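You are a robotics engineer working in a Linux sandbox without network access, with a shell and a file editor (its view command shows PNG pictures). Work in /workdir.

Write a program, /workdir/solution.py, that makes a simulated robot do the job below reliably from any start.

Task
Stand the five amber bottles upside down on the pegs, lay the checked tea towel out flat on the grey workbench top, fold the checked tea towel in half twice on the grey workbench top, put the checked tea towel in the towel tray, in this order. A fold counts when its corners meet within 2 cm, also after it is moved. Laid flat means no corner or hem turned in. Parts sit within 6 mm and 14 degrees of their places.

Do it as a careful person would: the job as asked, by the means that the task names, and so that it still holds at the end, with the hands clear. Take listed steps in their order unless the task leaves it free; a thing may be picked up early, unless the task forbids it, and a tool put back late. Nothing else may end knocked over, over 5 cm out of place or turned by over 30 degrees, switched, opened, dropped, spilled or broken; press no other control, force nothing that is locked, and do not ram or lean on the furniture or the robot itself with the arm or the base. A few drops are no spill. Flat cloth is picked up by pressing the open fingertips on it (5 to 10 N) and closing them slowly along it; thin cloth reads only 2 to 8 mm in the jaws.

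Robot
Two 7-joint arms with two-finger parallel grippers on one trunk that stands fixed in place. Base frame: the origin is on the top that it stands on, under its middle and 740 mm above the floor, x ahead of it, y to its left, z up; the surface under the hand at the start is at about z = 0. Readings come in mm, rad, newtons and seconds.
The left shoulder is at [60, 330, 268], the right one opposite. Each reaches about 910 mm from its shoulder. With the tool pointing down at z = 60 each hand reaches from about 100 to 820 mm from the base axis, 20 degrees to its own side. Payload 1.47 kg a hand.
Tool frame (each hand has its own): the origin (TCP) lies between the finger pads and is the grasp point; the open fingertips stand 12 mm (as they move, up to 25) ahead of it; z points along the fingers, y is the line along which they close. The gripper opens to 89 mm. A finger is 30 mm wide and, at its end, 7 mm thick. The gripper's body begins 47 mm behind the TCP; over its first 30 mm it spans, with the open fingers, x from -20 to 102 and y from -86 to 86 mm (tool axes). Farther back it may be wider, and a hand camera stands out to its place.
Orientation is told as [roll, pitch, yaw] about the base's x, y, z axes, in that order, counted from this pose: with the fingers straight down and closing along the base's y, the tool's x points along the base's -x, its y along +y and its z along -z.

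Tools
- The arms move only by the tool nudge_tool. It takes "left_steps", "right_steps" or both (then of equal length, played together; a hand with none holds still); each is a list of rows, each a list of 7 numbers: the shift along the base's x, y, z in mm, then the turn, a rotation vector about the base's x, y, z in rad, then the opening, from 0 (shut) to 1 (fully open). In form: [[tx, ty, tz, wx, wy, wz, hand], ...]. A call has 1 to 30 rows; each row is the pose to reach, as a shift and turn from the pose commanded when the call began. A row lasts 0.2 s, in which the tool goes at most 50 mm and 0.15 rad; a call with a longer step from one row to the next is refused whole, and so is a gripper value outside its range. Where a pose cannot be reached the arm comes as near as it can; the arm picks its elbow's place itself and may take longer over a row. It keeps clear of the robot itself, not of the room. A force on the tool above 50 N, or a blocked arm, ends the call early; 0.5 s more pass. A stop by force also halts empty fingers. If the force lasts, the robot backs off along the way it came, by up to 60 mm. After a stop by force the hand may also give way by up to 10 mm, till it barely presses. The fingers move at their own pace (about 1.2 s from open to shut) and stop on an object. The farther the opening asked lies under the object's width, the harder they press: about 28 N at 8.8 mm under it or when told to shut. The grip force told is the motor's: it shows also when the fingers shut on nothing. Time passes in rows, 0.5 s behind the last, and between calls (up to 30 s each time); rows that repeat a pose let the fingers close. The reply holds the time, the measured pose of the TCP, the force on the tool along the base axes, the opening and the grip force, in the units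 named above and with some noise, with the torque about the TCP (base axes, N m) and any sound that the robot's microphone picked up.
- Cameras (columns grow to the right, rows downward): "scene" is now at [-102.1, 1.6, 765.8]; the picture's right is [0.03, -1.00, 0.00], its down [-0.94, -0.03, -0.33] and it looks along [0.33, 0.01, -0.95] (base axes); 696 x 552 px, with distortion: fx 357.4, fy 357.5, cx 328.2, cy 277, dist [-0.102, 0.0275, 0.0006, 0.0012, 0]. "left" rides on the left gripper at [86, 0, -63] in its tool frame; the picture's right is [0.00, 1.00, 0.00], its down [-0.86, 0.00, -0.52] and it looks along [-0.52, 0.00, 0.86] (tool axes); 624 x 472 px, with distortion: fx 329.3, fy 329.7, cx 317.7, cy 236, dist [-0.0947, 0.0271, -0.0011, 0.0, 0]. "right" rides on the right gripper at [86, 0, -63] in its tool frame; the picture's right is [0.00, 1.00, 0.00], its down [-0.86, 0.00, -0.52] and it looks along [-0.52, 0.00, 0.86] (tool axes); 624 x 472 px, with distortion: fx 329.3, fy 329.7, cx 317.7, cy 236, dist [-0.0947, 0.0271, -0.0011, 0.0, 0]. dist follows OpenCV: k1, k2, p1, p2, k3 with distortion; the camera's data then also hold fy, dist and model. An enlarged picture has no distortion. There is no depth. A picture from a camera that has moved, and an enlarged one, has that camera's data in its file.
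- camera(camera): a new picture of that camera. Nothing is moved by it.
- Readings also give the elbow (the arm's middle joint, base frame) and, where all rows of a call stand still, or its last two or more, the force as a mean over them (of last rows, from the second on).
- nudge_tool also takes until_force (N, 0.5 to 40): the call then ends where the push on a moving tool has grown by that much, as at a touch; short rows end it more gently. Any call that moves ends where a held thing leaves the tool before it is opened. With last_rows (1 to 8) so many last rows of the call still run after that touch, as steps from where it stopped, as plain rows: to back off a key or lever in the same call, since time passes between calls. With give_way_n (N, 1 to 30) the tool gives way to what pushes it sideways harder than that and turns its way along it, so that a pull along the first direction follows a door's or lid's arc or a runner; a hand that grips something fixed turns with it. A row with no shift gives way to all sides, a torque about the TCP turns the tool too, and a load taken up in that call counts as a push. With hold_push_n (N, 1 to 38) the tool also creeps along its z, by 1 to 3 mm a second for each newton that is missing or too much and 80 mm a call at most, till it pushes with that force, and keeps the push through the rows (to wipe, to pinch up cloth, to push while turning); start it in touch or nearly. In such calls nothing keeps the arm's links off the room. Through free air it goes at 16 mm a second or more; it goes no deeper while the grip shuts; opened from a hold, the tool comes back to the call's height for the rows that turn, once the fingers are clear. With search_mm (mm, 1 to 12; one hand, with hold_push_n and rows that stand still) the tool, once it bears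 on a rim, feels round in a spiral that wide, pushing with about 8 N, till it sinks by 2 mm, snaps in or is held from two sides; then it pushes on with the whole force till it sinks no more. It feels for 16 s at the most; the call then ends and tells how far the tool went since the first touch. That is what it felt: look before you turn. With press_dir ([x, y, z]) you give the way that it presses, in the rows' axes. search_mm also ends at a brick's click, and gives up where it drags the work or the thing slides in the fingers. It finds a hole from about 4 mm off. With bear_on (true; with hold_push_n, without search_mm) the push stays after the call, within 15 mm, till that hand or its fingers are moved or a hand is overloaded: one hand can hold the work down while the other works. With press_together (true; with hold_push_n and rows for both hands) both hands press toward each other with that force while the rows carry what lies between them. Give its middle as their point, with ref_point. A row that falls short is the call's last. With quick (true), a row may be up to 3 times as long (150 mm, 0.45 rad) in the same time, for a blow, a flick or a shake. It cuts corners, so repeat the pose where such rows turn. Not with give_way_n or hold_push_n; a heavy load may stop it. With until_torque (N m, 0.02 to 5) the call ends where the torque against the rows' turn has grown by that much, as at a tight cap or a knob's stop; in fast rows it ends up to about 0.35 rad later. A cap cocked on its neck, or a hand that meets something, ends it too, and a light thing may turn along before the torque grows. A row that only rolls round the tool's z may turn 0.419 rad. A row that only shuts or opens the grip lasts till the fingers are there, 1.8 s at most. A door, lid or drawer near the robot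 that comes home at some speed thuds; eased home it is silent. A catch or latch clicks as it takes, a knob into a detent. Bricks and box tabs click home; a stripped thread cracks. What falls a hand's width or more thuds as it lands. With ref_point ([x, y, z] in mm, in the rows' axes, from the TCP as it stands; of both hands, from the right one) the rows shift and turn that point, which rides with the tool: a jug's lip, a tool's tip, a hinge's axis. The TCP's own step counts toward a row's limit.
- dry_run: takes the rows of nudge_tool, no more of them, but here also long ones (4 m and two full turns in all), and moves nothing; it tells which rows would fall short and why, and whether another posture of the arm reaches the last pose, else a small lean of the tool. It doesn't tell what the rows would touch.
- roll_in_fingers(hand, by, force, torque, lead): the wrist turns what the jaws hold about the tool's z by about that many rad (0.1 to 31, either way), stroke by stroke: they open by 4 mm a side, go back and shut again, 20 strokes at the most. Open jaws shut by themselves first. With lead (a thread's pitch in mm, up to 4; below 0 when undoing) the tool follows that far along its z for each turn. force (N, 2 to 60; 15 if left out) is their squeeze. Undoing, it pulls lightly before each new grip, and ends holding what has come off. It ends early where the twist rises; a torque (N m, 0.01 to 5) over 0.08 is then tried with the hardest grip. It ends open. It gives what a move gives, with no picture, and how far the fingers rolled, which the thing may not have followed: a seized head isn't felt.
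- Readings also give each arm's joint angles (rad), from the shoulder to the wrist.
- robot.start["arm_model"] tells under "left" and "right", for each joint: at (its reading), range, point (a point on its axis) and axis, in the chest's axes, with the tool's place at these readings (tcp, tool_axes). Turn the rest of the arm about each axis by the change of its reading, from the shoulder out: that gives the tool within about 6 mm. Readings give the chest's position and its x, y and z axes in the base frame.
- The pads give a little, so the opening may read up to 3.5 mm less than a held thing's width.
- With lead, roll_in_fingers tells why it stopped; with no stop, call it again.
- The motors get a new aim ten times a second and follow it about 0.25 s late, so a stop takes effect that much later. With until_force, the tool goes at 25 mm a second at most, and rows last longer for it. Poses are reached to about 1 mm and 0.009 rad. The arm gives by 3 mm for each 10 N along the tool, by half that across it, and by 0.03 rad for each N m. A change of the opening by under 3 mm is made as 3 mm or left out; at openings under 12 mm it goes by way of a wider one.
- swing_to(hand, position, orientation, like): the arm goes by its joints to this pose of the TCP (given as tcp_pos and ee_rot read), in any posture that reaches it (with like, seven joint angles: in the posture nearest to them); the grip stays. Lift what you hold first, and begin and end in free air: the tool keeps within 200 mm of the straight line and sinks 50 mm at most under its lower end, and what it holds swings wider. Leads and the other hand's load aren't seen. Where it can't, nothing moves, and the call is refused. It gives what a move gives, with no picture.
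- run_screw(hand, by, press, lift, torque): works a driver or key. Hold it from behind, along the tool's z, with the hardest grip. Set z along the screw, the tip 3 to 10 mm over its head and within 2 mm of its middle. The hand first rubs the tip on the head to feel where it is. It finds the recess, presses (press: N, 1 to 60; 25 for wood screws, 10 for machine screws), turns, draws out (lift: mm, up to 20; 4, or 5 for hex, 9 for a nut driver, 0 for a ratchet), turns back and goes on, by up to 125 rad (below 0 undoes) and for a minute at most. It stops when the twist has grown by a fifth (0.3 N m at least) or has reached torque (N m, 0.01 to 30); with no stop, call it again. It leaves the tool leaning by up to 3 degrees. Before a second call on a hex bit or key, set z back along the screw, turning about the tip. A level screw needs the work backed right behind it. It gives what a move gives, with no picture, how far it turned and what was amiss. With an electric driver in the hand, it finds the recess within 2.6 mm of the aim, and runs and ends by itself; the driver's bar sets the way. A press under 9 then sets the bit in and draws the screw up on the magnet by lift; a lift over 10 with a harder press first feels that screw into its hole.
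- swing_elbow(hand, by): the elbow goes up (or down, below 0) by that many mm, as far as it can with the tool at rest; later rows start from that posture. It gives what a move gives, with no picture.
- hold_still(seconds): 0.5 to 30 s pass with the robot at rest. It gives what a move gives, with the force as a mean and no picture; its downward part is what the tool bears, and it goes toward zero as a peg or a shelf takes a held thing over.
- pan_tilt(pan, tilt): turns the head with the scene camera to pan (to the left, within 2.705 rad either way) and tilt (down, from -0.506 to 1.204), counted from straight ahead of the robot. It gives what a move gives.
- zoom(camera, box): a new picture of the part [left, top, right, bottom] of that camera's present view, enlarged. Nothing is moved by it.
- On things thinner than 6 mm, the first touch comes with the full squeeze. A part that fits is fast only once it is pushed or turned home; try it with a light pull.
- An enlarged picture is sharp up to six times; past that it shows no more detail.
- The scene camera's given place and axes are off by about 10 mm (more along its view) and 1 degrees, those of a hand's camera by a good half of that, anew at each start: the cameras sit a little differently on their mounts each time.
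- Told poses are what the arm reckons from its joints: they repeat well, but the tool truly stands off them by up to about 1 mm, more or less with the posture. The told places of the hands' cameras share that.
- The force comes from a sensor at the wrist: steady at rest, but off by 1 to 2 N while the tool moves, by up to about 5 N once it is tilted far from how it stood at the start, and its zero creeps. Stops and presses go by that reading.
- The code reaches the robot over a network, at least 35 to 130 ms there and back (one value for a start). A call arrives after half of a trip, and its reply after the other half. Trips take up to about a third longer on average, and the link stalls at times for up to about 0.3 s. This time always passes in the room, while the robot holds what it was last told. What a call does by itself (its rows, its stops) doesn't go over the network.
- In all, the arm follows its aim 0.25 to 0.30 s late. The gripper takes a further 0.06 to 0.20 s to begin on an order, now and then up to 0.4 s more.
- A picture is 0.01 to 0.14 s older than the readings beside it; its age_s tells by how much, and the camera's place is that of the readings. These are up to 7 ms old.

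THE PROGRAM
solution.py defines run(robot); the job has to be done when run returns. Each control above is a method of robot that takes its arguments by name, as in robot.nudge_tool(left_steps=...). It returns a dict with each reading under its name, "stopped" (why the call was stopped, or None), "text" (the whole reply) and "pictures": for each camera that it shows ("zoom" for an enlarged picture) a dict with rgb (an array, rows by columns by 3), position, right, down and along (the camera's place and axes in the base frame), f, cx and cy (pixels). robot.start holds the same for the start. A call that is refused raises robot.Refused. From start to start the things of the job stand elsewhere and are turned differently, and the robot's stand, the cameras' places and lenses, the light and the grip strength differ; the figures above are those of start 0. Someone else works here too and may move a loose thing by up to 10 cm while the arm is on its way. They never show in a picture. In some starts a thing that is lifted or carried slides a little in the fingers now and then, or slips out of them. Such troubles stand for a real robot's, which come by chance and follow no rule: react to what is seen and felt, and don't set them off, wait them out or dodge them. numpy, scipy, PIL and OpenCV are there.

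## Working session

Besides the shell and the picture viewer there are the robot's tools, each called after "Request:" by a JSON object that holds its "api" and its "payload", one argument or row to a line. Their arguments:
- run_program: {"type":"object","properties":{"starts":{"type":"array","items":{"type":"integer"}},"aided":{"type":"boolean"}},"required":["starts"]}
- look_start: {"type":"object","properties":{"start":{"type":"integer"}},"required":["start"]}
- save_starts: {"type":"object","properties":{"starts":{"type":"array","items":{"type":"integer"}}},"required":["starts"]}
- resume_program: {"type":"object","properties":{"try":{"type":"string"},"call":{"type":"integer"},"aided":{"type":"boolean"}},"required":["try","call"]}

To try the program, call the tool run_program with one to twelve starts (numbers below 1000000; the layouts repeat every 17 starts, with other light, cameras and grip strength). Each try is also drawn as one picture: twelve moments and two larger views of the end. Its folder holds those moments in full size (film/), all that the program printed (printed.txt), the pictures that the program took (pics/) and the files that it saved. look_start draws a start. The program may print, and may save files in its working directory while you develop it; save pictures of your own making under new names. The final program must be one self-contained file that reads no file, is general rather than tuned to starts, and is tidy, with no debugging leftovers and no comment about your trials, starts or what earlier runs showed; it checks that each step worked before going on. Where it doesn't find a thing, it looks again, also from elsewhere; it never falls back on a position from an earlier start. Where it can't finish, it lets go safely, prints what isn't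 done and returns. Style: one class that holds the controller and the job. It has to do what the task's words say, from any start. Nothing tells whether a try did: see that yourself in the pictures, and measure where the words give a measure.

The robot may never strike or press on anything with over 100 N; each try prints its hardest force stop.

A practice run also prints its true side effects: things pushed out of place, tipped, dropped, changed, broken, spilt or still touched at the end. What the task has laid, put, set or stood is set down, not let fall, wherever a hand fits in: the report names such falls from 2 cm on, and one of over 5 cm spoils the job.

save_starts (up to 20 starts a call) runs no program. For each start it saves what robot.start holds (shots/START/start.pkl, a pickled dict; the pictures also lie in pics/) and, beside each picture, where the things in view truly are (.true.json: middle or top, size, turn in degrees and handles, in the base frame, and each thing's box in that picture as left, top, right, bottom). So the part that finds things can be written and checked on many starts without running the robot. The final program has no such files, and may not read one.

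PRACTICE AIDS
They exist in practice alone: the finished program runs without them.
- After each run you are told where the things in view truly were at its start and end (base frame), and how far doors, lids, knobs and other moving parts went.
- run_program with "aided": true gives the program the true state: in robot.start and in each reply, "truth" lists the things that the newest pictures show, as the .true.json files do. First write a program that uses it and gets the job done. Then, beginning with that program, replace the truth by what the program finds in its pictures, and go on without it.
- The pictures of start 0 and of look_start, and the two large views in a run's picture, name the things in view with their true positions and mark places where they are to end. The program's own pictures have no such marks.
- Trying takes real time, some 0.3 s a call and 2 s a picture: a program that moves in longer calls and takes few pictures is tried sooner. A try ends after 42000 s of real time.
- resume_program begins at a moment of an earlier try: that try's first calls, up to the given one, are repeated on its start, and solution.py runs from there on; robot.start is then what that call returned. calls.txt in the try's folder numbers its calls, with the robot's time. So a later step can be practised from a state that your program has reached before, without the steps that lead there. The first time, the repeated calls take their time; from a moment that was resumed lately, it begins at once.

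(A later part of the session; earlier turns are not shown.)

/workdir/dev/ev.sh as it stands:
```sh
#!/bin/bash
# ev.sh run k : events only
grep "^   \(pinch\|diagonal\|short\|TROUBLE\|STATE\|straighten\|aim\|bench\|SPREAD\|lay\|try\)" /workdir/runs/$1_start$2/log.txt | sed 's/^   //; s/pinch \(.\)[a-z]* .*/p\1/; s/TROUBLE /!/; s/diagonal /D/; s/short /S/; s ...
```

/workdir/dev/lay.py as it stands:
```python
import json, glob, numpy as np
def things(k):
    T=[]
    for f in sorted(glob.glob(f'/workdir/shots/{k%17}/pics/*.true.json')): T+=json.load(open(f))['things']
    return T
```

```bash
cd /workdir && cat src/d_bottles.py
```

```text
    # ------------------------------------------------------------ finding the rack and the bottles

    def free_pegs(self):
        return [peg for peg in range(5) if peg not in self.filled]

    def standing(self):
        return [bottle_on_peg(self.rack, peg) for peg in self.filled]

    def hidden(self, eye, points):
        """Which of the points lie behind a standing bottle."""
        sight = eye + np.linspace(0.3, 1, 40)[:, None, None] * (points - eye)
        gaps = [segment_distance(sight, foot + 10 * axis, foot + 60 * axis).min(0) for foot, axis in self.standing()]
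        return np.min(gaps + [np.full(len(points), np.inf)], 0) < BOTTLE_RADIUS + 3

    def peg_errors(self, view, rack, pegs, outline=True):
        """How far (mm) the pegs' outlines or middle lines lie off the green in a view, as a function of the rack's
        pose and the camera's error; only the points count that the given pose puts in sight."""
        distance = signed_distance(peg_mask(view["rgb"]))
        depths = 0.0 if outline else np.repeat([0.5, 2, 3, 3, 3, 3], len(pegs))

        def points(rack):
            tips, frame = rack_frame(rack)
            if outline:
                return np.vstack([peg_outline(view["place"], tips[peg], frame[:, 2]) for peg in pegs])
            return np.vstack([tips[pegs] - s * frame[:, 2] for s in (1, 4, 20, 36, 52, PEG_LENGTH)])
        seen = in_picture(view, project(view, points(rack)), 6) & ~self.hidden(view["place"], points(rack))
        scale = (points(rack) - view["place"]) @ view["axes"][:, 2] / view["focus"][0]
        return lambda rack, error=np.zeros(6): (sample(distance, project(corrected(view, error), points(rack))) * scale + depths)[seen]

    def fit_rack(self, views, start):
        rack = start
        for outline, widths in ((False, (8, 3)), (True, (1.5, 0.6))):
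            errors = [self.peg_errors(view, rack, self.free_pegs(), outline) for view in views]
            rack = robust_fit(lambda r: np.concatenate([e(r) for e in errors] + [(r - start) / [30, 30, 10, 0.05, 0.1, 0.1]]),
                              rack, RACK_STEPS, widths)
        return rack

    def shift_rack(self, view, peg):
        """The rack's pose as a close view of this peg and the free ones beside it shows it, or None."""
        rack, pegs = self.rack, [other for other in self.free_pegs() if abs(other - peg) <= 1]
        doubt = np.array([4.0, 4.0, 0.8])
        for outline, widths in ((False, (3,)), (True, (1.0, 0.4))):
            errors = self.peg_errors(view, rack, pegs, outline)
            rack = np.r_[robust_fit(lambda tip: np.r_[errors(np.r_[tip, rack[3:]]), (tip - self.rack[:3]) @ view["axes"] / doubt],
                                    rack[:3], [0.5] * 3, widths), rack[3:]]
        self.log("close", rack - self.rack, self.peg_match(view, rack, [peg]))  # DEV
        return rack if self.peg_match(view, rack, [peg]) > 0.55 and norm(rack - self.rack) < 7 else None

    def peg_match(self, view, rack, pegs):
        """The share of these pegs' outline that the view confirms."""
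        errors = self.peg_errors(view, rack, pegs)(rack)
        return np.sum(np.abs(errors) < 1.6) / max(6, len(errors))

    def search_rack(self, views, centre):
        """The rack pose near a place that best explains the free pegs and the bottles on the others."""
        yaws = np.arange(0, PI, 0.06) if self.rack is None else self.rack[3] + np.arange(-0.7, 0.71, 0.05)
        height = 90.0 if self.rack is None else self.rack[2]
        grid = np.stack(np.meshgrid(*[c + np.arange(-96, 97, 6.0) for c in centre[:2]], yaws), -1).reshape(-1, 3)
        cost = np.zeros(len(grid))
        for view in views:
            distances = [signed_distance(mask(view["rgb"])) for mask in (peg_mask, dark_mask)]
            for peg in range(5):
                xy = grid[:, :2] + (peg - 2) * PEG_PITCH * toward(grid[:, 2]).T
                for below in (8, 45):
                    pixels = project(view, np.c_[xy, np.full(len(grid), height - below)])
                    distance = np.clip(sample(distances[peg in self.filled], pixels), 0, 25)
                    cost += np.where(in_picture(view, pixels), distance, 12)
        x, y, yaw = grid[cost.argmin()]
        return np.array([x, y, height, yaw, 0.0, 0.0])

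    def seen_pegs(self, view):
        """Rough places of the peg-like green spots in a view."""
        places = []
        for pixels in blobs(peg_mask(view["rgb"]), 8):
            place = on_plane(view, pixels.mean(0), 65)
            if 25 < len(pixels) * (norm(place - view["place"]) / view["focus"][0]) ** 2 < 700 and 120 < place[0] < 650:
                places.append(place)
        return np.array(places).reshape(-1, 3)

    def survey_rack(self, hand, centre, calibrate=False):
        """Looks at the rack from three sides and finds its pose; returns the views, or None where it isn't there."""
        azimuth = heading(centre[:2] - BASE[hand])
        place = np.r_[centre[:2] + 15 * toward(azimuth), 255]
        self.swing(hand, self.over(hand, place, azimuth + PI - 1.2))
        views = [self.look_from(hand, place, azimuth + PI + twist) for twist in (-1.2, 0, 1.2)]
        if calibrate:
            views = self.calibrate(hand, views)
        pegs = self.free_pegs()
        if not pegs:
            return views
        for search in (False, True)[self.rack is None:]:
            start = self.search_rack(views, centre) if search else self.rack
            shifts = (0, -PEG_PITCH, PEG_PITCH) if search and not self.filled else (0,)
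            fits = [self.fit_rack(views, start + np.r_[shift * toward(start[3]), np.zeros(4)]) for shift in shifts]
            match, rack = max([(sorted(self.peg_match(view, fit, pegs) for view in views), fit) for fit in fits], key=lambda pair: sum(pair[0]))
            self.log("rack", search, rack, match)  # DEV
            if match[1] > 0.55 and (self.rack is None or abs(rack[2] - self.rack[2]) < 8 and abs(norm(rack[4:]) - norm(self.rack[4:])) < 0.1):
                break
        else:
            return None
        if calibrate:
            fingers, errors = self.finger_errors(views), [self.peg_errors(view, rack, pegs) for view in views]
            both = robust_fit(lambda x: np.concatenate([fingers(x[:6])] + [1.3 * e(x[6:], x[:6]) for e in errors]),
                              np.r_[np.zeros(6), rack], CAMERA_STEPS + RACK_STEPS, (0.8,))
            self.camera_error[hand] += both[:6]
            views, rack = [corrected(view, both[:6]) for view in views], both[6:]
            self.log("cal", self.camera_error[hand], rack)  # DEV
        self.rack = rack
        return views

    def find_rack(self, hand):
        """Looks where the rack was, then where the head sees pegs, then over the arm's half of the bench."""
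        first = self.rack is None
        views = None if first else self.survey_rack(hand, (self.rack[:3] + rack_frame(self.rack)[0][self.free_pegs() or [2]].mean(0)) / 2)
        for y in (None, 0, 130, -130):
            if not views:
                spots = self.seen_pegs(self.look("scene") if y is None else self.look_from(hand, [400, BASE[hand][1] + y, 330], PI))
                views = len(spots) and self.survey_rack(hand, np.median(spots, 0), first)
        if not views:
            raise RuntimeError("the pegs were not found")
        self.filled = [peg for peg in self.filled if sum(self.bare(view, peg) for view in views) < 2]
        self.log("filled", self.filled)  # DEV

    def fit_bottle(self, view, pixels):
        """The foot and axis of a lying bottle that fills these pixels, or None."""
        points = on_plane(view, pixels, 27)
        spread = points - points.mean(0)
        axis = np.linalg.svd(spread, full_matrices=False)[2][0]
        axis *= np.sign(np.sum((spread @ axis) ** 3))
        if not (75 < np.ptp(spread @ axis) < 135 and np.ptp(spread @ np.cross(UP, axis)) < 62):
            return None
        mask = np.zeros(view["rgb"].shape[:2], bool)
        mask[tuple(pixels.astype(int).T[::-1])] = True
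        distance = signed_distance(mask)
        level = BOTTLE_RADIUS + BOARD_HEIGHT * (wood_mask(view["rgb"], usual_grey(view["rgb"]))[(distance > 3) & (distance < 14)].mean() > 0.15)

        def errors(x):
            outline = bottle_outline(view["place"], np.r_[x[:2], level], np.r_[toward(x[2]), 0])
            return np.r_[sample(distance, project(view, outline)) - x[3], x[3]]
        x = robust_fit(errors, np.r_[(points.mean(0) - 39 * axis)[:2], heading(axis), 0], [1, 1, 0.01, 0.3])
        self.log("bottle", x, level, np.percentile(np.abs(errors(x)), 70))  # DEV
        if np.percentile(np.abs(errors(x)), 70) > 2.0 or abs(x[3]) > 3:
            return None
        return np.r_[x[:2], level], np.r_[toward(x[2]), 0]

    def seen_bottles(self, view):
        mask = morph(bottle_mask(view["rgb"]), cv2.MORPH_OPEN, 2)
        fits = [self.fit_bottle(view, pixels) for pixels in blobs(mask, 700) if in_picture(view, pixels, 2).all()
                and all(norm(np.cross(foot + 35 * axis - view["place"], rays(view, pixels.mean(0)))) > 28 for foot, axis in self.standing())]
        return [fit for fit in fits if fit]

    def note_bottles(self, seen):
        self.bottles = [old for old in self.bottles
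                        if all(norm(old[0] + 46 * old[1] - foot - 46 * axis) > 30 for foot, axis in seen)] + seen

    def find_bottles(self, hand):
        """Looks over the places where the head sees amber, then round the rack, till all lying bottles are known."""
        scene = self.look("scene")
        amber = np.argwhere(morph(bottle_mask(scene["rgb"]), cv2.MORPH_OPEN, 3))[:, ::-1]
        spots = on_plane(scene, amber, 27) if len(amber) else np.zeros((0, 3))
        near = norm(spots - self.rack[:3]) < 340
        for foot, _ in self.standing():
            near &= norm(np.cross(foot - 30 * UP - scene["place"], unit(spots - scene["place"]))) > 50
        centre = np.median(spots[near], 0)[:2] if near.sum() > 40 else self.rack[:2] + [160, 0]
        self.bottles = []
        for shift in ((0, 0), (60, -90), (60, 90), (-90, 120), (-90, -120), (130, 0)):
            self.note_bottles(self.seen_bottles(self.look_from(hand, [*(centre + shift), 250], PI)))
            if len(self.bottles) >= len(self.free_pegs()):
                break
        self.spots += self.bottles
        if not self.bottles:
            raise RuntimeError("no lying bottle was found")

    # ------------------------------------------------------------ standing the bottles on the pegs

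    def plan_bottle(self, hand, bottle, peg, others):
        """The room, grasp tilt and way of approach that leave most room for this bottle and peg."""
        tips, frame = rack_frame(self.rack)
        stood = [(foot, axis) for foot, axis in others if axis[2] < -0.5]
        choices = []
        for tilt in np.radians([14, 18, 22, 26, 31, 36]):
            place, axes = grasp_pose(*bottle, tilt)
            room = min(clearance(place, axes, ASTRIDE, self.rack, stood, False) + 5, 16,
                       *[self.reach_margin(hand, place + up * UP, axes) + 12 for up in (0, 75)])
            strain = 6 * abs(tilt - 0.5) + 20 * max(0.0, 0.15 - self.posture(hand, place, axes)[0][5])
            held = (axes.T @ (bottle[0] - place), axes.T @ bottle[1])
            inward = heading(BASE[hand] - tips[peg, :2])
            for swerve in np.radians(np.arange(-90, 91, 12)):
                pose = peg_pose(held, tips[peg], frame[:, 2], inward + swerve)
                least = min(room, clearance(*pose, ASTRIDE, self.rack, others))
                choices.append((least - 3 * abs(swerve) - strain, least, tilt, inward + swerve, pose))
        for _, least, tilt, approach, pose in sorted(choices, key=lambda choice: -choice[0])[:40]:
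            if self.reach_margin(hand, *pose) > -10:
                return least, tilt, approach
        return -99.0, 0.4, PI

    def plan_order(self, hand):
        """Pairs of bottle and peg, each taken from the end of its row that leaves most room."""
        row = sorted(self.bottles, key=lambda bottle: bottle[0][1])
        orders = []
        for bottles in (row, row[::-1]):
            for pegs in (self.free_pegs(), self.free_pegs()[::-1]):
                stood, rooms = self.standing(), []
                for i, (bottle, peg) in enumerate(zip(bottles, pegs)):
                    rooms.append(self.plan_bottle(hand, bottle, peg, bottles[i + 1:] + stood)[0])
                    stood.append(bottle_on_peg(self.rack, peg))
                orders.append((min(rooms) + 0.3 * np.mean(rooms), list(zip(bottles, pegs))))
                self.log("order", pegs, np.round(rooms))  # DEV
        return max(orders, key=lambda order: order[0])[1]

    def straddle(self, hand, bottle, others, place, axes):
        """Lowers the fingers astride a lying bottle; their thin ends first ease it away from a close neighbour."""
        across = np.cross(UP, bottle[1])
        beside = [(foot - bottle[0]) @ across for foot, _ in others if norm(foot - bottle[0]) < 75]
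        shift = np.clip(sum(-np.sign(b) * max(0.0, 54 - abs(b)) for b in beside), -6, 6)
        above, goal = place + np.clip(shift, -1.8, 1.8) * across, place + shift * across
        self.go(**{hand: [(above + 45 * UP, axes, ASTRIDE)]})
        self.raise_elbow(hand)
        for _ in range(2):
            if self.attempt(5, options=dict(until_force=7), **{hand: [(p, axes, None) for p in (above + 8 * UP, goal + 8 * UP, goal)]}):
                return True
            self.go(**{hand: [self.raised(hand, 1)]})
            if self.place(hand)[2] < goal[2] + 5 + BOTTLE_RADIUS + BOARD_HEIGHT - bottle[0][2]:
                return True
            above, goal = place, place + 0.5 * shift * across
            self.go(rest=2, **{hand: [(above + 14 * UP, axes, ASTRIDE - 3.5)]})
        return False

    def holds_bottle(self, hand):
        return self.width[hand] == 0 and 28 < self.gap(hand) < 40

    def take_bottle(self, hand, bottle, others, place, axes):
        """Grips a lying bottle and notes where; tells whether that worked."""
        if self.straddle(hand, bottle, others, place, axes):
            self.grip(hand, 0)
            self.grasp = self.pose(hand)
            if self.holds_bottle(hand):
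                self.raise_elbow(hand)
                return True
            self.grip(hand, ASTRIDE)
        return False

    def make_room(self, hand, bottle, peg, others):
        """Carries a bottle whose foot is hard to get at to the best free place of those where bottles have lain."""
        def by_shoulder(foot, axis):
            return grasp_pose(foot + 20 * axis, axis, 0.05)

        spots = [(self.plan_bottle(hand, spot, peg, others)[0], spot) for spot in self.spots[:10]
                 if all(norm(spot[0] + 46 * spot[1] - foot - 46 * axis) > (45 if spot[1] @ axis > 0.97 else 100) for foot, axis in others)]
        room, spot = max(spots, key=lambda pair: pair[0], default=(-99, None))
        if room > 0 and clearance(*by_shoulder(*bottle), ASTRIDE, self.rack, self.standing(), False) > 0:
            if self.take_bottle(hand, bottle, others, *by_shoulder(*bottle)):
                self.grasp = by_shoulder(*spot)
                self.lay_down(hand)

    def pick_bottle(self, hand, bottle, peg):
        """Returns how the bottle lies in the hand and the way to its peg, or None where it wasn't picked up."""
        def nearest(bottles):
            return min(bottles, key=lambda other: norm(other[0] - bottle[0]))

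        def others():
            return [other for other in self.bottles if other is not bottle] + self.standing()

        bottle = nearest(self.bottles)
        place, axes = grasp_pose(*bottle, self.plan_bottle(hand, bottle, peg, others())[1])
        self.swing(hand, self.over(hand, [*place[:2], 240], heading(bottle[1]) + PI))
        seen = self.attempt(rest=1, **{hand: [(place + 75 * UP, axes, 50)]}) and self.seen_bottles(self.look(hand))
        if not seen or norm(nearest(seen)[0] - bottle[0]) > 25:
            return None
        self.note_bottles(seen)
        bottle = nearest(seen)
        room, tilt, approach = self.plan_bottle(hand, bottle, peg, others())
        self.log("plan", peg, room, np.degrees([tilt, approach]))  # DEV
        if room < -4:
            self.make_room(hand, bottle, peg, others())
        if room < -4 or not self.take_bottle(hand, bottle, others(), *grasp_pose(*bottle, tilt)):
            return None
        place, axes = self.grasp
        self.bottles = [other for other in self.bottles if other is not bottle]
        return (axes.T @ (bottle[0] - place) * [1, 0, 1], unit(axes.T @ bottle[1] * [1, 0, 1])), approach

    def fit_held(self, view, held):
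        """How the bottle lies in the hand; it may have slid or turned since it was grasped."""
        distance = signed_distance(bottle_mask(view["rgb"]))

        def lie(x):
            """Moved along and across its axis in the jaws, turned about their middle, and a little askew."""
            axis = turn([0, x[2], 0]) @ held[1]
            foot = held[0] + 18 * (held[1] - axis) + x[0] * held[1] + x[1] * np.cross([0, 1, 0], held[1])
            return foot * [1, 0, 1] + [0, x[3], 0], unit(axis * [1, 0, 1] + [0, x[4] * axis[0], 0])

        def errors(x):
            foot, axis = lie(x)
            points = bottle_outline(view["place"], view["tcp"] + view["mount"] @ foot, view["mount"] @ axis, True)
            return sample(distance, project(view, points)) - 0.35

        def refined(guess):
            return robust_fit(lambda x: np.r_[errors(x), x / [4, 2.5, 0.03, 0.6, 0.015]], guess, [1, 1, 0.01, 1, 0.01], (3, 1))

        def cost(x):
            return np.minimum(np.abs(errors(x)), 12).mean() + 0.05 * norm(np.array(x[:3]) * [1, 1, 60])

        guesses = [(a, b, c, 0.3, 0) for a in range(-9, 19, 3) for b in range(-8, 9, 4) for c in np.arange(-0.4, 0.41, 0.05)]
        x = min(refined(np.zeros(5)), refined(min(guesses, key=cost)), key=cost)
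        self.log("held", x, np.mean(np.abs(errors(x)) < 2.5))  # DEV
        if np.mean(np.abs(errors(x)) < 2.5) < 0.6:
            return held
        x[1] -= np.clip(0.6 * x[1], -1.5, 1.5)  # the bottle's distance from the camera is the least certain
        return lie(x)

    def over_peg(self, held, peg, approach, height, beyond=0.0):
        """The pose that holds the bottle's mouth so high over the peg's tip, and so far beyond it."""
        tips, frame = rack_frame(self.rack)
        place, axes = peg_pose(held, tips[peg], frame[:, 2], approach)
        return place + (PEG_LENGTH + height) * frame[:, 2] + beyond * np.r_[toward(approach), 0], axes, None

    def thread_bottle(self, hand, grasped, peg, approach):
        """Lowers the held bottle over the peg, feeling for it where the rim touches; tells whether it is seated."""
        def lower(height, step, force):
            return self.attempt(step, options=dict(until_force=force), **{hand: [self.over_peg(held, peg, approach, height, beyond)]})

        if not self.attempt(rest=1, **{hand: [self.over_peg(grasped, peg, approach, 75)]}):
            return False
        held = self.fit_held(self.look(hand), grasped)
        for beyond in (0, 3.5, -3.5, 7, -7):
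            if not self.attempt(5, 1, dict(until_force=6), **{hand: [self.over_peg(held, peg, approach, 10)]}):
                return False
            view = self.look(hand)
            rack = self.shift_rack(view, peg)
            if rack is None or not self.holds_bottle(hand):
                return False
            self.rack, held = rack, self.fit_held(view, grasped)
            lower(5, 10, 6)
            if lower(-16, 2.5, 4):
                if lower(7 - PEG_LENGTH, 5, 9):
                    lower(0.5 - PEG_LENGTH, 1.5, 4)
                if norm(self.place(hand) - self.over_peg(held, peg, approach, -PEG_LENGTH)[0]) < 17:
                    return True
            if not self.attempt(15, **{hand: [self.over_peg(held, peg, approach, 10, beyond)]}):
                break
        return False

    def bare(self, view, peg):
        """Whether the view shows this peg without a bottle on it."""
        tips, frame = rack_frame(self.rack)
        pixels = project(view, tips[peg] - np.outer(np.arange(3, 45, 5), frame[:, 2]))
        return np.mean(sample(signed_distance(peg_mask(view["rgb"])), pixels) < 4) > 0.5

    def rise(self, hand):
        """Straight up, and then upright, to a height over the standing bottles."""
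        first = self.raised(hand, np.clip(240 - self.place(hand)[2], 0, 75))
        yaw = yaw_and_lean(self.pose(hand)[1])[0]
        risen = self.attempt(25, **{hand: [first, self.over(hand, [*first[0][:2], 250], yaw)]})
        if self.contorted(hand) and self.place(hand)[2] > 200:
            return self.attempt_swing(hand, self.over(hand, [*first[0][:2], 300], yaw))
        return risen

    def lay_down(self, hand):
        """Lays a bottle that the hand still holds down at the noted grasp, or else wherever it first touches."""
        if self.holds_bottle(hand):
            place, axes = self.grasp
            for _ in range(3):
                self.rise(hand)
                above = self.over(hand, [*place[:2], 280], yaw_and_lean(axes)[0])
                self.attempt_swing(hand, above)
                if self.attempt(30, **{hand: [above, (place + 45 * UP, axes, None)]}):
                    break
            self.attempt(4, options=dict(until_force=5), **{hand: [self.raised(hand, place[2] - self.place(hand)[2])]})
            self.grip(hand, ASTRIDE)
        self.rise(hand)

    def stand_bottle(self, hand, bottle, peg):
        """One bottle from where it lies onto its peg; tells whether that worked."""
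        picked = self.pick_bottle(hand, bottle, peg)
        if not (self.rise(hand) and picked and self.holds_bottle(hand)):
            return False
        if self.thread_bottle(hand, picked[0], peg, picked[1]):
            self.grip(hand, ASTRIDE)
            self.filled.append(peg)
        up = rack_frame(self.rack)[1][:, 2]
        self.attempt(20, **{hand: [(self.place(hand) + np.clip(240 - self.place(hand)[2], 0, 120) * up, None, None)]})
        if self.holds_bottle(hand):
            self.lay_down(hand)
        self.grip(hand, OPEN)
        self.find_rack(hand)
        return peg in self.filled

    def stand_bottles(self):
        spots = self.seen_pegs(self.view("scene", self.robot.start["pictures"]["scene"]))
        hand = "left" if len(spots) and np.median(spots[:, 1]) > 0 else "right"
        self.swing(OTHER[hand], self.over(OTHER[hand], [440, BASE[OTHER[hand]][1], 320], PI))
        self.swing(hand, self.over(hand, [480, BASE[hand][1] + 60 * SIDE[hand], 300], PI))
        self.find_rack(hand)
        for _ in range(8):
            try:
                self.find_bottles(hand)
                for bottle, peg in self.plan_order(hand):
                    if not self.stand_bottle(hand, bottle, peg):
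                        break
            except self.troubles as trouble:
                print("trying again, as", trouble)
                self.log("TROUBLE", str(trouble)[:150])  # DEV
            if not self.free_pegs():
                return
            self.lay_down(hand)
            self.grip(hand, OPEN)
        raise RuntimeError("%d bottles are not on their pegs" % len(self.free_pegs()))
```

```bash
cd /workdir && for k in 68 69 70 72 73 75 76 77 82 83; do echo "== $k"; grep -A40 "STATE 4" runs/030_start$k/log.txt | grep "^   \(T\|P\|aim\|push\|STATE\)" | tail -n +2 | head -12 | cut -c1-200 | grep -v "P above"; done 2>&1 | head -130
```

```text
== 68
   push [0.21, 2.7] 0.0
   T [[230, 158, 1], [231, 152, 4], [545, 150, 2], [545, 156, 1]] 0.51 spread 315.1
   push [13.4, 14.89] 0.0
   P gripped [[232, 154, 1], [232, 147, 4], [535, 150, 39], [536, 156, 33]] [531, 121, 30] 2.3 [532, -45, 34] 2.3
   T [[336, 155, 1], [336, 149, 4], [559, 148, 156], [562, 155, 151]] 0.38 spread 271.7
   aim [336.0, 333.0] [13.17, 14.15] 2.45
   P over [[335, 155, 1], [336, 149, 4], [350, 151, 28], [352, 157, 25]] [353, 122, 19] 2.7 [350, -41, 22] 2.7
   T [[336, 156, 1], [336, 150, 3], [333, 152, 4], [342, 158, 10]] 0.26 spread 12.4
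   STATE 5
   P turned [[468, -81, 1], [469, -73, 3], [471, -75, 4], [463, -81, 9]] [392, 37, -6] 80.3 [470, -252, 295] 21.4
== 69
   push [0.4, 3.31] 0.0
   T [[231, 78, 1], [230, 80, 3], [546, 77, 5], [544, 76, -1]] 0.51 spread 316.0
   push [14.55, 14.38] 0.0
   P gripped [[235, 78, 1], [235, 80, 3], [531, 78, 43], [543, 73, 30]] [531, 45, 31] 2.3 [533, -120, 33] 2.3
   T [[339, 82, 1], [338, 83, 3], [554, 76, 159], [573, 72, 151]] 0.37 spread 278.1
   aim [336.0, 333.0] [14.47, 13.48] 3.26
   P over [[338, 82, 1], [336, 83, 6], [342, 78, 26], [367, 69, 30]] [353, 48, 19] 2.7 [350, -115, 22] 2.3
   T [[338, 82, 1], [337, 83, 3], [330, 81, 3], [344, 76, 22]] 0.26 spread 24.1
   STATE 5
   P turned [[464, -158, 1], [465, -158, 3], [472, -156, 3], [459, -150, 22]] [393, -40, -6] 80.9 [470, -328, 295] 21.7
== 70
   push [-3.27, 0.07] 0.0
   T [[234, 223, 12], [231, 218, 1], [547, 210, 3], [535, 217, 1]] 0.5 spread 316.1
   push [15.4, 12.4] 0.0
   P gripped [[240, 219, 12], [238, 214, 1], [533, 209, 43], [529, 220, 44]] [527, 187, 31] 2.7 [529, 22, 35] 2.3
   T [[342, 224, 12], [340, 220, 1], [557, 208, 157], [552, 220, 157]] 0.36 spread 267.5
   aim [334.17, 326.0] [14.17, 10.32] 4.92
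   P over [[343, 227, 4], [340, 219, 1], [350, 212, 30], [346, 224, 27]] [352, 191, 18] 2.7 [340, 30, 22] 2.3
   T [[343, 227, 2], [340, 219, 1], [337, 216, 9], [338, 225, 13]] 0.26 spread 14.4
   STATE 5
   P turned [[448, -18, 3], [451, -11, 1], [455, -7, 9], [454, -15, 13]] [389, 104, -6] 80.4 [470, -184, 295] 21.6
== 72
   push [-0.6, 4.07] 0.0
   T [[229, 229, 2], [231, 233, 1], [540, 226, 1], [544, 219, 4]] 0.51 spread 315.2
   push [14.4, 13.83] 0.0
   P gripped [[234, 226, 2], [236, 230, 1], [538, 227, 32], [537, 220, 43]] [530, 194, 31] 2.8 [531, 27, 33] 2.4
   T [[336, 230, 2], [338, 234, 1], [562, 226, 151], [558, 218, 160]] 0.37 spread 272.7
   aim [334.79, 329.03] [14.26, 13.06] 3.33
   P over [[332, 229, 2], [334, 233, 1], [359, 230, 24], [350, 222, 31]] [353, 197, 19] 2.8 [346, 32, 23] 2.4
   T [[333, 229, 2], [335, 233, 1], [342, 230, 14], [328, 225, 8]] 0.27 spread 16.0
   STATE 5
   P turned [[466, -5, 2], [463, -9, 1], [458, -4, 13], [472, 0, 7]] [392, 110, -6] 81.2 [470, -178, 295] 21.7
== 73
   push [2.4, 7.77] 0.0
   T [[548, 170, 1], [541, 164, 3], [227, 170, 7], [233, 176, 1]] 0.52 spread 321.1
   push [14.13, 15.68] 0.0
   P gripped [[534, 171, 36], [532, 166, 35], [232, 170, 8], [238, 175, 1]] [532, 137, 30] 2.4 [534, -30, 33] 2.4
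   T [[558, 170, 154], [557, 166, 150], [332, 169, 8], [337, 175, 1]] 0.38 spread 269.1
   aim [331.03, 330.48] [12.97, 14.55] 3.88
   P over [[344, 173, 24], [344, 169, 20], [330, 169, 7], [336, 175, 2]] [347, 138, 19] 2.4 [348, -23, 22] 2.4
   T [[335, 174, 8], [335, 170, 7], [331, 169, 6], [336, 175, 2]] 0.26 spread 8.8
   STATE 5
   P turned [[466, -63, 8], [466, -59, 7], [470, -59, 6], [464, -65, 2]] [393, 53, -5] 78.8 [470, -236, 295] 21.6
== 75
   push [1.4, 7.58] 0.0
   T [[548, 187, 2], [546, 184, 4], [230, 190, 6], [232, 194, 2]] 0.52 spread 318.0
   push [14.12, 15.35] 0.0
   P gripped [[538, 187, 40], [540, 184, 43], [235, 189, 6], [237, 193, 2]] [533, 151, 32] 2.4 [533, -14, 34] 2.4
   T [[562, 186, 156], [562, 183, 160], [337, 192, 6], [339, 195, 2]] 0.38 spread 273.6
   aim [336.6, 331.0] [13.64, 12.62] 10.17
   P over [[353, 196, 28], [352, 192, 31], [331, 190, 6], [333, 194, 2]] [354, 160, 18] 2.8 [345, -3, 21] 2.4
   T [[336, 197, 6], [328, 194, 6], [331, 191, 5], [334, 194, 2]] 0.25 spread 8.5
   STATE 5
   P turned [[469, -48, 6], [477, -45, 6], [474, -43, 4], [471, -46, 2]] [394, 67, -6] 80.4 [470, -221, 295] 22.4
== 76
   push [2.29, 5.3] 0.0
   T [[231, 60, 7], [229, 53, 6], [545, 55, 1], [545, 56, -2]] 0.52 spread 316.1
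   push [13.4, 17.21] 0.0
   P gripped [[235, 60, 7], [233, 53, 6], [537, 55, 45], [540, 56, 36]] [532, 23, 32] 2.4 [533, -144, 34] 2.4
   T [[339, 65, 7], [337, 58, 6], [560, 53, 160], [566, 55, 154]] 0.37 spread 272.7
   aim [338.0, 333.95] [13.29, 15.44] 8.69
   P over [[333, 65, 4], [331, 58, 5], [350, 62, 31], [358, 64, 29]] [355, 31, 19] 2.7 [353, -133, 22] 2.4
   T [[334, 66, 3], [332, 59, 4], [331, 63, 7], [343, 65, 13]] 0.26 spread 15.4
   STATE 5
   P turned [[469, -181, 2], [471, -173, 4], [472, -177, 6], [461, -177, 12]] [393, -59, -6] 80.8 [469, -347, 295] 22.4
== 77
   push [-1.6, 4.64] 0.0
   T [[231, 144, 14], [234, 156, 9], [548, 150, 1], [542, 148, 3]] 0.52 spread 317.3
   push [13.4, 16.6] 0.0
   P gripped [[236, 145, 14], [239, 156, 9], [537, 151, 36], [533, 148, 39]] [532, 115, 30] 2.5 [534, -50, 32] 2.5
   T [[338, 145, 14], [341, 157, 9], [559, 150, 154], [555, 146, 155]] 0.38 spread 261.9
   aim [337.05, 334.0] [13.53, 14.59] 11.47
   P over [[332, 145, 15], [332, 158, 2], [347, 160, 24], [345, 156, 24]] [355, 124, 19] 2.8 [352, -37, 22] 2.5
   T [[330, 147, 10], [333, 158, 2], [340, 161, 8], [335, 157, 9]] 0.26 spread 17.3
   STATE 5
   P turned [[476, -70, 9], [473, -82, 1], [466, -83, 7], [472, -80, 8]] [394, 31, -6] 80.9 [470, -256, 295] 22.3
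== 82
   push [1.21, 3.59] 0.0
   T [[228, 84, 1], [228, 76, 3], [545, 74, 2], [543, 85, 1]] 0.51 spread 317.2
   push [14.09, 16.28] 0.0
   P gripped [[231, 82, 1], [232, 75, 3], [535, 76, 38], [536, 85, 33]] [531, 50, 30] 2.5 [532, -116, 33] 2.5
   T [[335, 87, 1], [336, 80, 3], [560, 74, 156], [562, 84, 152]] 0.37 spread 273.5
   aim [335.22, 330.0] [13.05, 14.65] 4.57
   P over [[331, 87, 1], [332, 79, 3], [348, 79, 28], [350, 88, 25]] [352, 52, 19] 2.5 [348, -111, 23] 2.5
   T [[332, 87, 1], [333, 80, 3], [330, 78, 13], [338, 88, 9]] 0.26 spread 15.1
   STATE 5
   P turned [[465, -153, 1], [465, -145, 3], [469, -143, 11], [460, -152, 8]] [392, -35, -5] 80.3 [470, -322, 295] 21.6
== 83
   push [1.39, 4.54] 0.0
   T [[230, 233, 1], [230, 223, 3], [547, 220, 7], [543, 228, -1]] 0.52 spread 317.3
   push [14.36, 15.23] 0.0
   P gripped [[234, 231, 1], [235, 222, 3], [538, 220, 43], [542, 226, 33]] [532, 193, 31] 2.9 [534, 28, 34] 2.5
   T [[339, 237, 1], [339, 228, 3], [561, 219, 160], [569, 226, 153]] 0.37 spread 275.9
   aim [337.14, 332.0] [14.19, 15.65] 9.05
   P over [[335, 236, 1], [335, 227, 3], [353, 226, 31], [360, 234, 28]] [356, 200, 19] 2.9 [351, 39, 22] 2.9
   T [[336, 237, 1], [336, 228, 3], [331, 228, 4], [345, 236, 12]] 0.26 spread 18.0
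   STATE 5
   P turned [[469, -9, 1], [470, 0, 3], [474, 0, 4], [460, -7, 11]] [394, 109, -6] 80.8 [470, -178, 294] 21.7
```

```bash
cd /workdir; cat dev/mk.py | head -60
```

```text
"""mk.py v|q starts : kinematic dry run of solution.py (x4) with an ideal towel"""
import sys, os, traceback; sys.path.insert(0, '/workdir/dev'); from kin import *; from lay import things
import cv2
g = {}; exec(open('/workdir/solution.py').read(), g); os.chdir('/tmp'); J = g['Job']; globals().update({k: v for k, v in g.items() if k[0] != '_'})
def poly(c):
    c = np.array(c, float); m = np.zeros(PLAN_SIZE[::-1], np.uint8); cv2.fillPoly(m, [(c - PLAN_ORIGIN).round().astype(np.int32)], 1)
    o = np.vstack([np.linspace(a, b, int(norm(a - b)) + 1)[:-1] for a, b in zip(c, np.roll(c, -1, 0))])
    return dict(outline=o, distance=signed_distance(m), red=np.zeros(m.shape, np.float32))
def rect(x0, x1, y0, y1): return poly([[x0, y0], [x1, y0], [x1, y1], [x0, y1]])
def stack(): return [f.name for f in traceback.extract_stack()]
def see(self, middle=None, reach=235, z=1.0):
    s = stack(); y = self.lane; ph = getattr(self, 'ph', 0); dy = -100 * (self.robot.k % 17 in (1, 8, 11, 14))
    out = 'push_out' in s
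    if 'fold_over' in s and not out: return rect(288, 500, y - 157, y + 157) if ph == 2 else rect(335, 500, y - 114, y + 114)
    if ph == 0: return poly(np.array([[270, -32], [354, 159], [220, 238], [157, 29]]) + [0, dy])
    end = min(y, 65)
    if ph == 1: return poly([[110, end - 140], [550 if out else 530, y - 130], [550 if out else 530, y + 175], [110, end + 150]])
    if ph == 2: return rect(80 + 16 * out, 535 + 16 * out, y - 157, y + 157)
    if ph == 3: return rect(288, 515, y - 157, y + 157)
    if ph == 4: return rect(216 + 21 * out, 530 + 21 * out, y - 114, y + 114)
    if ph == 5: return rect(335 + 62 * out, 492 + 62 * out, y - 114, y + 114)
    return poly([self.tray[:2] + a * toward(self.tray[2]) + b * toward(self.tray[2] + PI / 2) for a, b in ((-28, -114), (128, -114), (128, 114), (-28, 114))])
J.see_towel = see
def wrapstep(name, ph):
    f = getattr(J, name)
    def h(self, t, *a): self.robot.ph = name; f(self, t, *a); self.ph = ph
    setattr(J, name, h)
for i, n in enumerate(('spread', 'spread_again', 'fold_across', 'turn_towel', 'fold_along', 'stow')): wrapstep(n, i + 1)
J.loose_corner = lambda self, hand, tried: self.find_towel() and self.pinch_choices(hand, np.array([270., -32 - 100 * (self.robot.k % 17 in (1, 8, 11, 14))]), 1.1, 38, 70, (0, .5, -.5, .9, -.9))
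J.trailing_corner = lambda self, hand, tried: self.pinch_choices(hand, np.array([290., self.lane + 70 * SIDE[hand]]), heading(self.place(OTHER[hand])[:2] - [290, self.lane + 70 * SIDE[hand]]), 26, 54, (0, .4, -.4), 3.9)
FLAP = os.environ.get('FLAP', 'right')
def fake_tips(towel, holder):
    side = 1 if holder[1] > JOB.lane + 38 else -1
    if side != SIDE[FLAP]: return []
    tip = np.array([float(os.environ.get('TIPX', 310)), JOB.lane + 38 + side * float(os.environ.get('TIPY', 25))])
    return [(1.0, tip, heading(holder - tip) - side * PI / 4)]
g['flap_tips'] = fake_tips
def get(job, n): return [t for t in job.robot.truth if n in t['name']][0]
def find_tray(self):
    if self.tray is None: t = get(self, 'tray'); self.tray = np.array([*t['top'][:2], np.radians(t['yaw'] - 90)])
    return True
J.find_tray = find_tray
_mt = J.move_tray
def mt(self, goal):
    print('   move tray', (self.tray * [1, 1, 57.3]).round(), (goal * [1, 1, 57.3]).round()); ph = self.robot.ph; self.robot.ph = 'tray'
    old = self.park
    def park(*a): old(*a); self.tray = goal
    self.park = park; _mt(self, goal); del self.park; self.robot.ph = ph
J.move_tray = mt
g['bench_edge'] = lambda *a: 535.5
_blobs = g['blobs']
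def fake_blobs(mask, least):
    if 'survey_bench' not in stack(): return _blobs(mask, least)
    t = get(JOB, 'board') if JOB.robot.k != 1 else dict(centre=np.array([360, -372]), size=[290, 254], yaw=90); a = np.radians(t['yaw'])
    return [np.array([t['centre'][:2] + sx * t['size'][0] / 2 * toward(a) + sy * t['size'][1] / 2 * toward(a + PI / 2) for sx in (-1, 1) for sy in (-1, 1)]) - PLAN_ORIGIN]
g['blobs'] = fake_blobs
def cal(self):
    global JOB; JOB = self; self.robot.job = self
    for hand in HANDS: self.swing(hand, self.over(hand, [470, SIDE[hand] * 340, 300], PI))
    self.head = self.look('scene')
```

```bash
cd /workdir && for k in 68 69 70 71 72 73 74 75 76 77 82 83; do echo -n "$k: "; dev/ev.sh 030 $k 60; done; grep -n "refus\|Refus" runs/030_start77/log.txt | cut -c1-300 | head; tail -22 runs/030_start77/log.txt | cut -c1-260
```

```text
68: bench 536.6 -144.0 38 pr pl D418 lay [(0.4, 'left', 247)] pr S257 =1 =2 aim [258.0, 259.0] [18.14, 16.55] -7 =3 =4 aim [336.0, 333.0] [13.17, 14.15] 2 =5 =6 
69: bench 536.6 -221.0 -39 pr pr pl D505 lay [(0.6, 'left', 228)] pr S223 =1 =2 aim [261.98, 265.0] [14.92, 17.72] -12 =3 =4 aim [336.0, 333.0] [14.47, 13.48] 3 =5 =6 
70: bench 532.6 -89.31 104 pr pr pl D484 lay [(0.7, 'left', 245)] pr S256 =1 =1 =2 aim [264.06, 266.02] [14.86, 16.18] -7 =3 =4 aim [334.17, 326.0] [14.17, 10.32] 4 =5 =6 
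71: bench 536.6 -115.0 67 pr pl D401 lay [(1.3, 'left', 210)] pr D483 lay [(1.2, 'left', 221), (1.5, 'right', 195)] pr !the towel slipped out =0 pr !no trailing corner was caught =0 pr pl D425 lay [] pr D432 lay [(2.7, 'left', 178), (1.4, 'right', 294), (2.4, 'right', pl S299 =0 pr pl D387 lay [(1.7, 'right', 246)] pl S231 =0 pr 
72: bench 535.6 -44.63 111 pr pl D424 lay [] pr D497 lay [(0.6, 'left', 250)] pr S259 =2 aim [258.94, 257.0] [15.18, 14.13] 9 =3 =4 aim [334.79, 329.03] [14.26, 13.06] 3 =5 =6 
73: bench 537.6 -128.0 54 pr pl D370 lay [(0.6, 'left', 237)] pr S217 =1 =2 aim [259.0, 259.0] [15.51, 15.15] 3 =3 =4 aim [331.03, 330.48] [12.97, 14.55] 3 =5 =6 
74: bench 536.6 -68.04 111 pr pl D348 pr D454 lay [(1.2, 'left', 198), (2.0, 'right', 189)] pr S176 =0 pr pl D504 lay [] pr D473 lay [] pl D453 lay [] pr D455 lay [] pl D468 lay [(2.9, 'left', 201)] pr S191 =0 pr pl 
75: bench 537.6 -113.42 68 pr pl D380 lay [(0.8, 'left', 209)] pr D489 lay [(0.3, 'left', 247)] pr S222 =1 =1 =1 =2 aim [265.0, 264.0] [16.04, 16.68] 9 =3 =4 aim [336.6, 331.0] [13.64, 12.62] 10 =5 =6 
76: bench 537.6 -240.0 -58 pr pl D400 lay [(0.4, 'left', 235)] pr D504 lay [(0.7, 'left', 242)] pr S250 =1 =2 aim [260.07, 261.02] [15.47, 16.43] -1 =3 =4 aim [338.0, 333.95] [13.29, 15.44] 8 =5 =6 
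77: bench 537.6 -149.0 33 pr pl D410 lay [(1.7, 'left', 195)] pr D468 lay [(1.1, 'left', 212)] pr S236 =0 pr pl D448 lay [(0.8, 'left', 237), (2.4, 'right', 190)] pr D476 lay [(2.0, 'left', 229)] pr S219 =1 =2 aim [257.32, 262.86] [11.07, 12.4] 0 =3 =4 aim [337.05, 334.0] [13.53, 14.59] 11 =5 
82: bench 536.6 -215.0 -33 pr pl D390 lay [] pr D405 lay [] pl D389 lay [] pr D448 lay [(1.4, 'right', 208)] pl !the towel slipped out =0 pr pl D372 lay [(0.5, 'left', 215)] pr S189 =1 =2 aim [258.39, 257.16] [24.06, 14.61] -0 =3 =4 aim [335.22, 330.0] [13.05, 14.65] 4 =5 
83: bench 537.6 -41.49 111 pr pl D390 lay [(0.8, 'left', 213)] pr D463 lay [] pl D475 lay [(1.5, 'left', 195)] pr S250 =1 =2 aim [263.04, 258.29] [31.68, 11.86] 1 =3 =4 aim [337.14, 332.0] [14.19, 15.65] 9 =5 =6 
369:Refused: it found no way there; nothing moved
398:Refused: it found no way there; nothing moved
    finally: job.tidy_up()
             ~~~~~~~~~~~^^
  File "solution.py", line 1747, in tidy_up
    self.park()
    ~~~~~~~~~^^
  File "solution.py", line 1198, in park
    self.swing(hand, pose)
    ~~~~~~~~~~^^^^^^^^^^^^
  File "solution.py", line 670, in swing
    self.call("swing_to", **goal)
    ~~~~~~~~~^^^^^^^^^^^^^^^^^^^^
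  File "solution.py", line 1782, in _dev_call
    r = _call(self, name, **kw)
  File "solution.py", line 537, in call
    reply = getattr(self.robot, name)(**arguments)
           ~~~~~~~~~~~~^^
Refused: it found no way there; nothing moved
```

```bash
cd /workdir && grep "^#" runs/030_start77/log.txt | tail -8 | cut -c1-330; echo; for k in 68 69 70; do grep "^#" runs/030_start$k/log.txt | grep -A3 " stow " | tail -4 | cut -c1-330; echo; done
```

```text
#246 together nudge t=497.3 r38  l[471.0, 112.2, 211.3][-0.209, -0.143, -1.539] F[0.1, -0.5, -0.5] w4.3 q[0.16, 0.1, 0.24, 1.96, 0.2, 1.22, 1.9] r[469.8, -62.8, 212.9][-0.213, 0.37, -1.651] F[-0.5, -0.7, -0.1] w4.3 q[0.41, 0.09, -0.0, 2.01, 0.48, 1.11, -1.36]
#247 together nudge t=501.6 r54  l[263.6, 495.4, 208.3][-0.537, -0.129, -1.47] F[-0.9, -1.7, -0.7] w4.3 q[-0.29, -0.23, -0.26, 2.33, -0.17, 1.58, 1.16] r[260.4, 319.5, 213.8][-0.159, 0.375, -1.601] F[-0.8, -0.4, -0.3] w4.3 q[1.02, 0.53, 0.24, 1.49, 0.21, 0.84, -0.48]
#248 _peek camer t=501.6 r2  
#249 together nudge t=506.2 r65  l[462.4, 500.5, 48.0][-0.306, -0.148, -1.499] F[-0.8, -1.1, -0.2] w4.3 q[-0.24, 0.42, -0.19, 2.02, 0.12, 1.05, 1.12] r[463.1, 324.7, 51.0][-0.159, 0.375, -1.601] F[-0.9, -0.4, 0.9] w4.3 q[0.85, 1.24, 0.23, 0.72, 0.16, 1.0, -0.75]
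#250 _peek camer t=506.2 r2  
#251 drop_hem nudge t=508.6 r31  l[474.9, 507.9, 91.0][-0.306, -0.148, -1.499] F[-0.7, -0.7, -0.1] w22.3 q[-0.24, 0.38, -0.2, 1.93, 0.11, 1.18, 1.12] r[469.6, 308.4, 91.7][-0.159, 0.378, -1.6] F[-0.7, -0.3, 0.3] w22.3 q[0.8, 1.1, 0.24, 0.85, 0.17, 1.01, -0.76]
#252 ascend nudge t=510.4 r7  l[474.8, 507.1, 179.4][0.0, 0.0, -1.52] F[0.2, 0.1, 0.3] w22.3 q[-0.19, -0.0, -0.21, 2.19, -0.0, 0.95, 1.22] r[469.2, 308.5, 180.5][0.227, 0.338, -1.531] F[-1.1, -0.3, 0.0] w22.3 q[1.0, 0.79, 0.0, 1.17, -0.0, 0.77, -0.57]
#253 stow nudge t=511.9 r5  l[419.7, 600.0, 249.9][0.005, 0.002, -1.566] F[-0.1, 0.5, 0.2] w22.3 q[-0.3, -0.09, -0.33, 2.07, -0.03, 1.15, 0.96] r[430.3, 199.4, 249.7][0.033, 0.051, -1.571] F[-0.2, -0.7, -0.3] w22.3 q[0.95, 0.58, 0.01, 1.2, -0.01, 1.31, -0.61]

#201 stow nudge t=352.1 r7  l[419.2, 517.7, 249.6][0.002, 0.001, -1.564] F[-0.4, -0.4, -0.1] w22.2 q[-0.13, -0.24, -0.33, 2.22, -0.09, 1.15, 1.17] r[429.3, 117.0, 248.5][-0.001, -0.005, -1.566] F[-0.5, 0.6, -0.7] w22.2 q[0.94, 0.37, -0.07, 1.5, 0.02, 1.28, -0.71]
#202 park swing t=355.6 r16  l[470.9, 327.7, 320.0][0.0, 0.004, 1.937] F[-0.5, -0.2, 0.3] w22.2 q[0.02, -0.23, -0.01, 2.02, 0.0, 1.35, -1.2]
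#203 park swing t=358.0 r12  r[470.0, -250.5, 319.8][0.005, -0.002, -1.941] F[-0.5, 0.5, 0.2] w22.2 q[0.19, -0.21, 0.0, 2.0, -0.0, 1.35, -1.01]
#204 find_tray zoom t=358.0 r2  

#206 stow nudge t=390.4 r6  l[420.0, 417.3, 250.2][0.0, 0.0, -1.571] F[0.2, -0.4, -0.1] w22.4 q[-0.01, -0.36, -0.2, 2.33, -0.08, 1.17, 1.4] r[429.8, 16.1, 249.8][0.002, -0.005, -1.571] F[0.0, -0.2, 0.0] w22.0 q[0.52, 0.11, 0.25, 1.84, -0.04, 1.19, -0.79]
#207 park swing t=393.9 r14  l[470.2, 250.7, 319.5][-0.002, -0.002, 1.941] F[0.3, -0.4, -0.1] w22.4 q[0.2, -0.21, -0.0, 2.0, -0.0, 1.35, -1.01]
#208 park swing t=395.4 r6  r[470.1, -329.8, 320.5][-0.002, 0.0, -1.939] F[0.5, -0.3, -0.4] w22.0 q[0.0, -0.23, -0.0, 2.02, 0.0, 1.36, -1.2]
#209 find_tray zoom t=395.4 r2  

#229 stow nudge t=426.2 r8  l[419.9, 555.9, 249.3][0.004, -0.002, -1.566] F[0.0, 0.4, 0.5] w21.6 q[-0.24, -0.17, -0.3, 2.15, -0.05, 1.15, 1.06] r[428.7, 155.8, 247.7][0.0, 0.004, -1.572] F[-0.3, 0.0, -0.1] w22.1 q[0.93, 0.48, -0.02, 1.34, 0.01, 1.32, -0.65]
#230 park swing t=430.5 r14  l[470.1, 395.2, 319.8][-0.004, 0.0, 1.941] F[0.0, 0.8, 0.3] w21.6 q[-0.11, -0.22, -0.04, 2.01, -0.01, 1.35, -1.35]
#231 park swing t=431.9 r5  r[470.3, -186.7, 318.8][-0.002, 0.005, -1.943] F[0.1, -0.1, 0.1] w22.1 q[0.37, -0.15, -0.04, 1.95, 0.0, 1.35, -0.86]
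#232 find_tray zoom t=431.9 r2  
```

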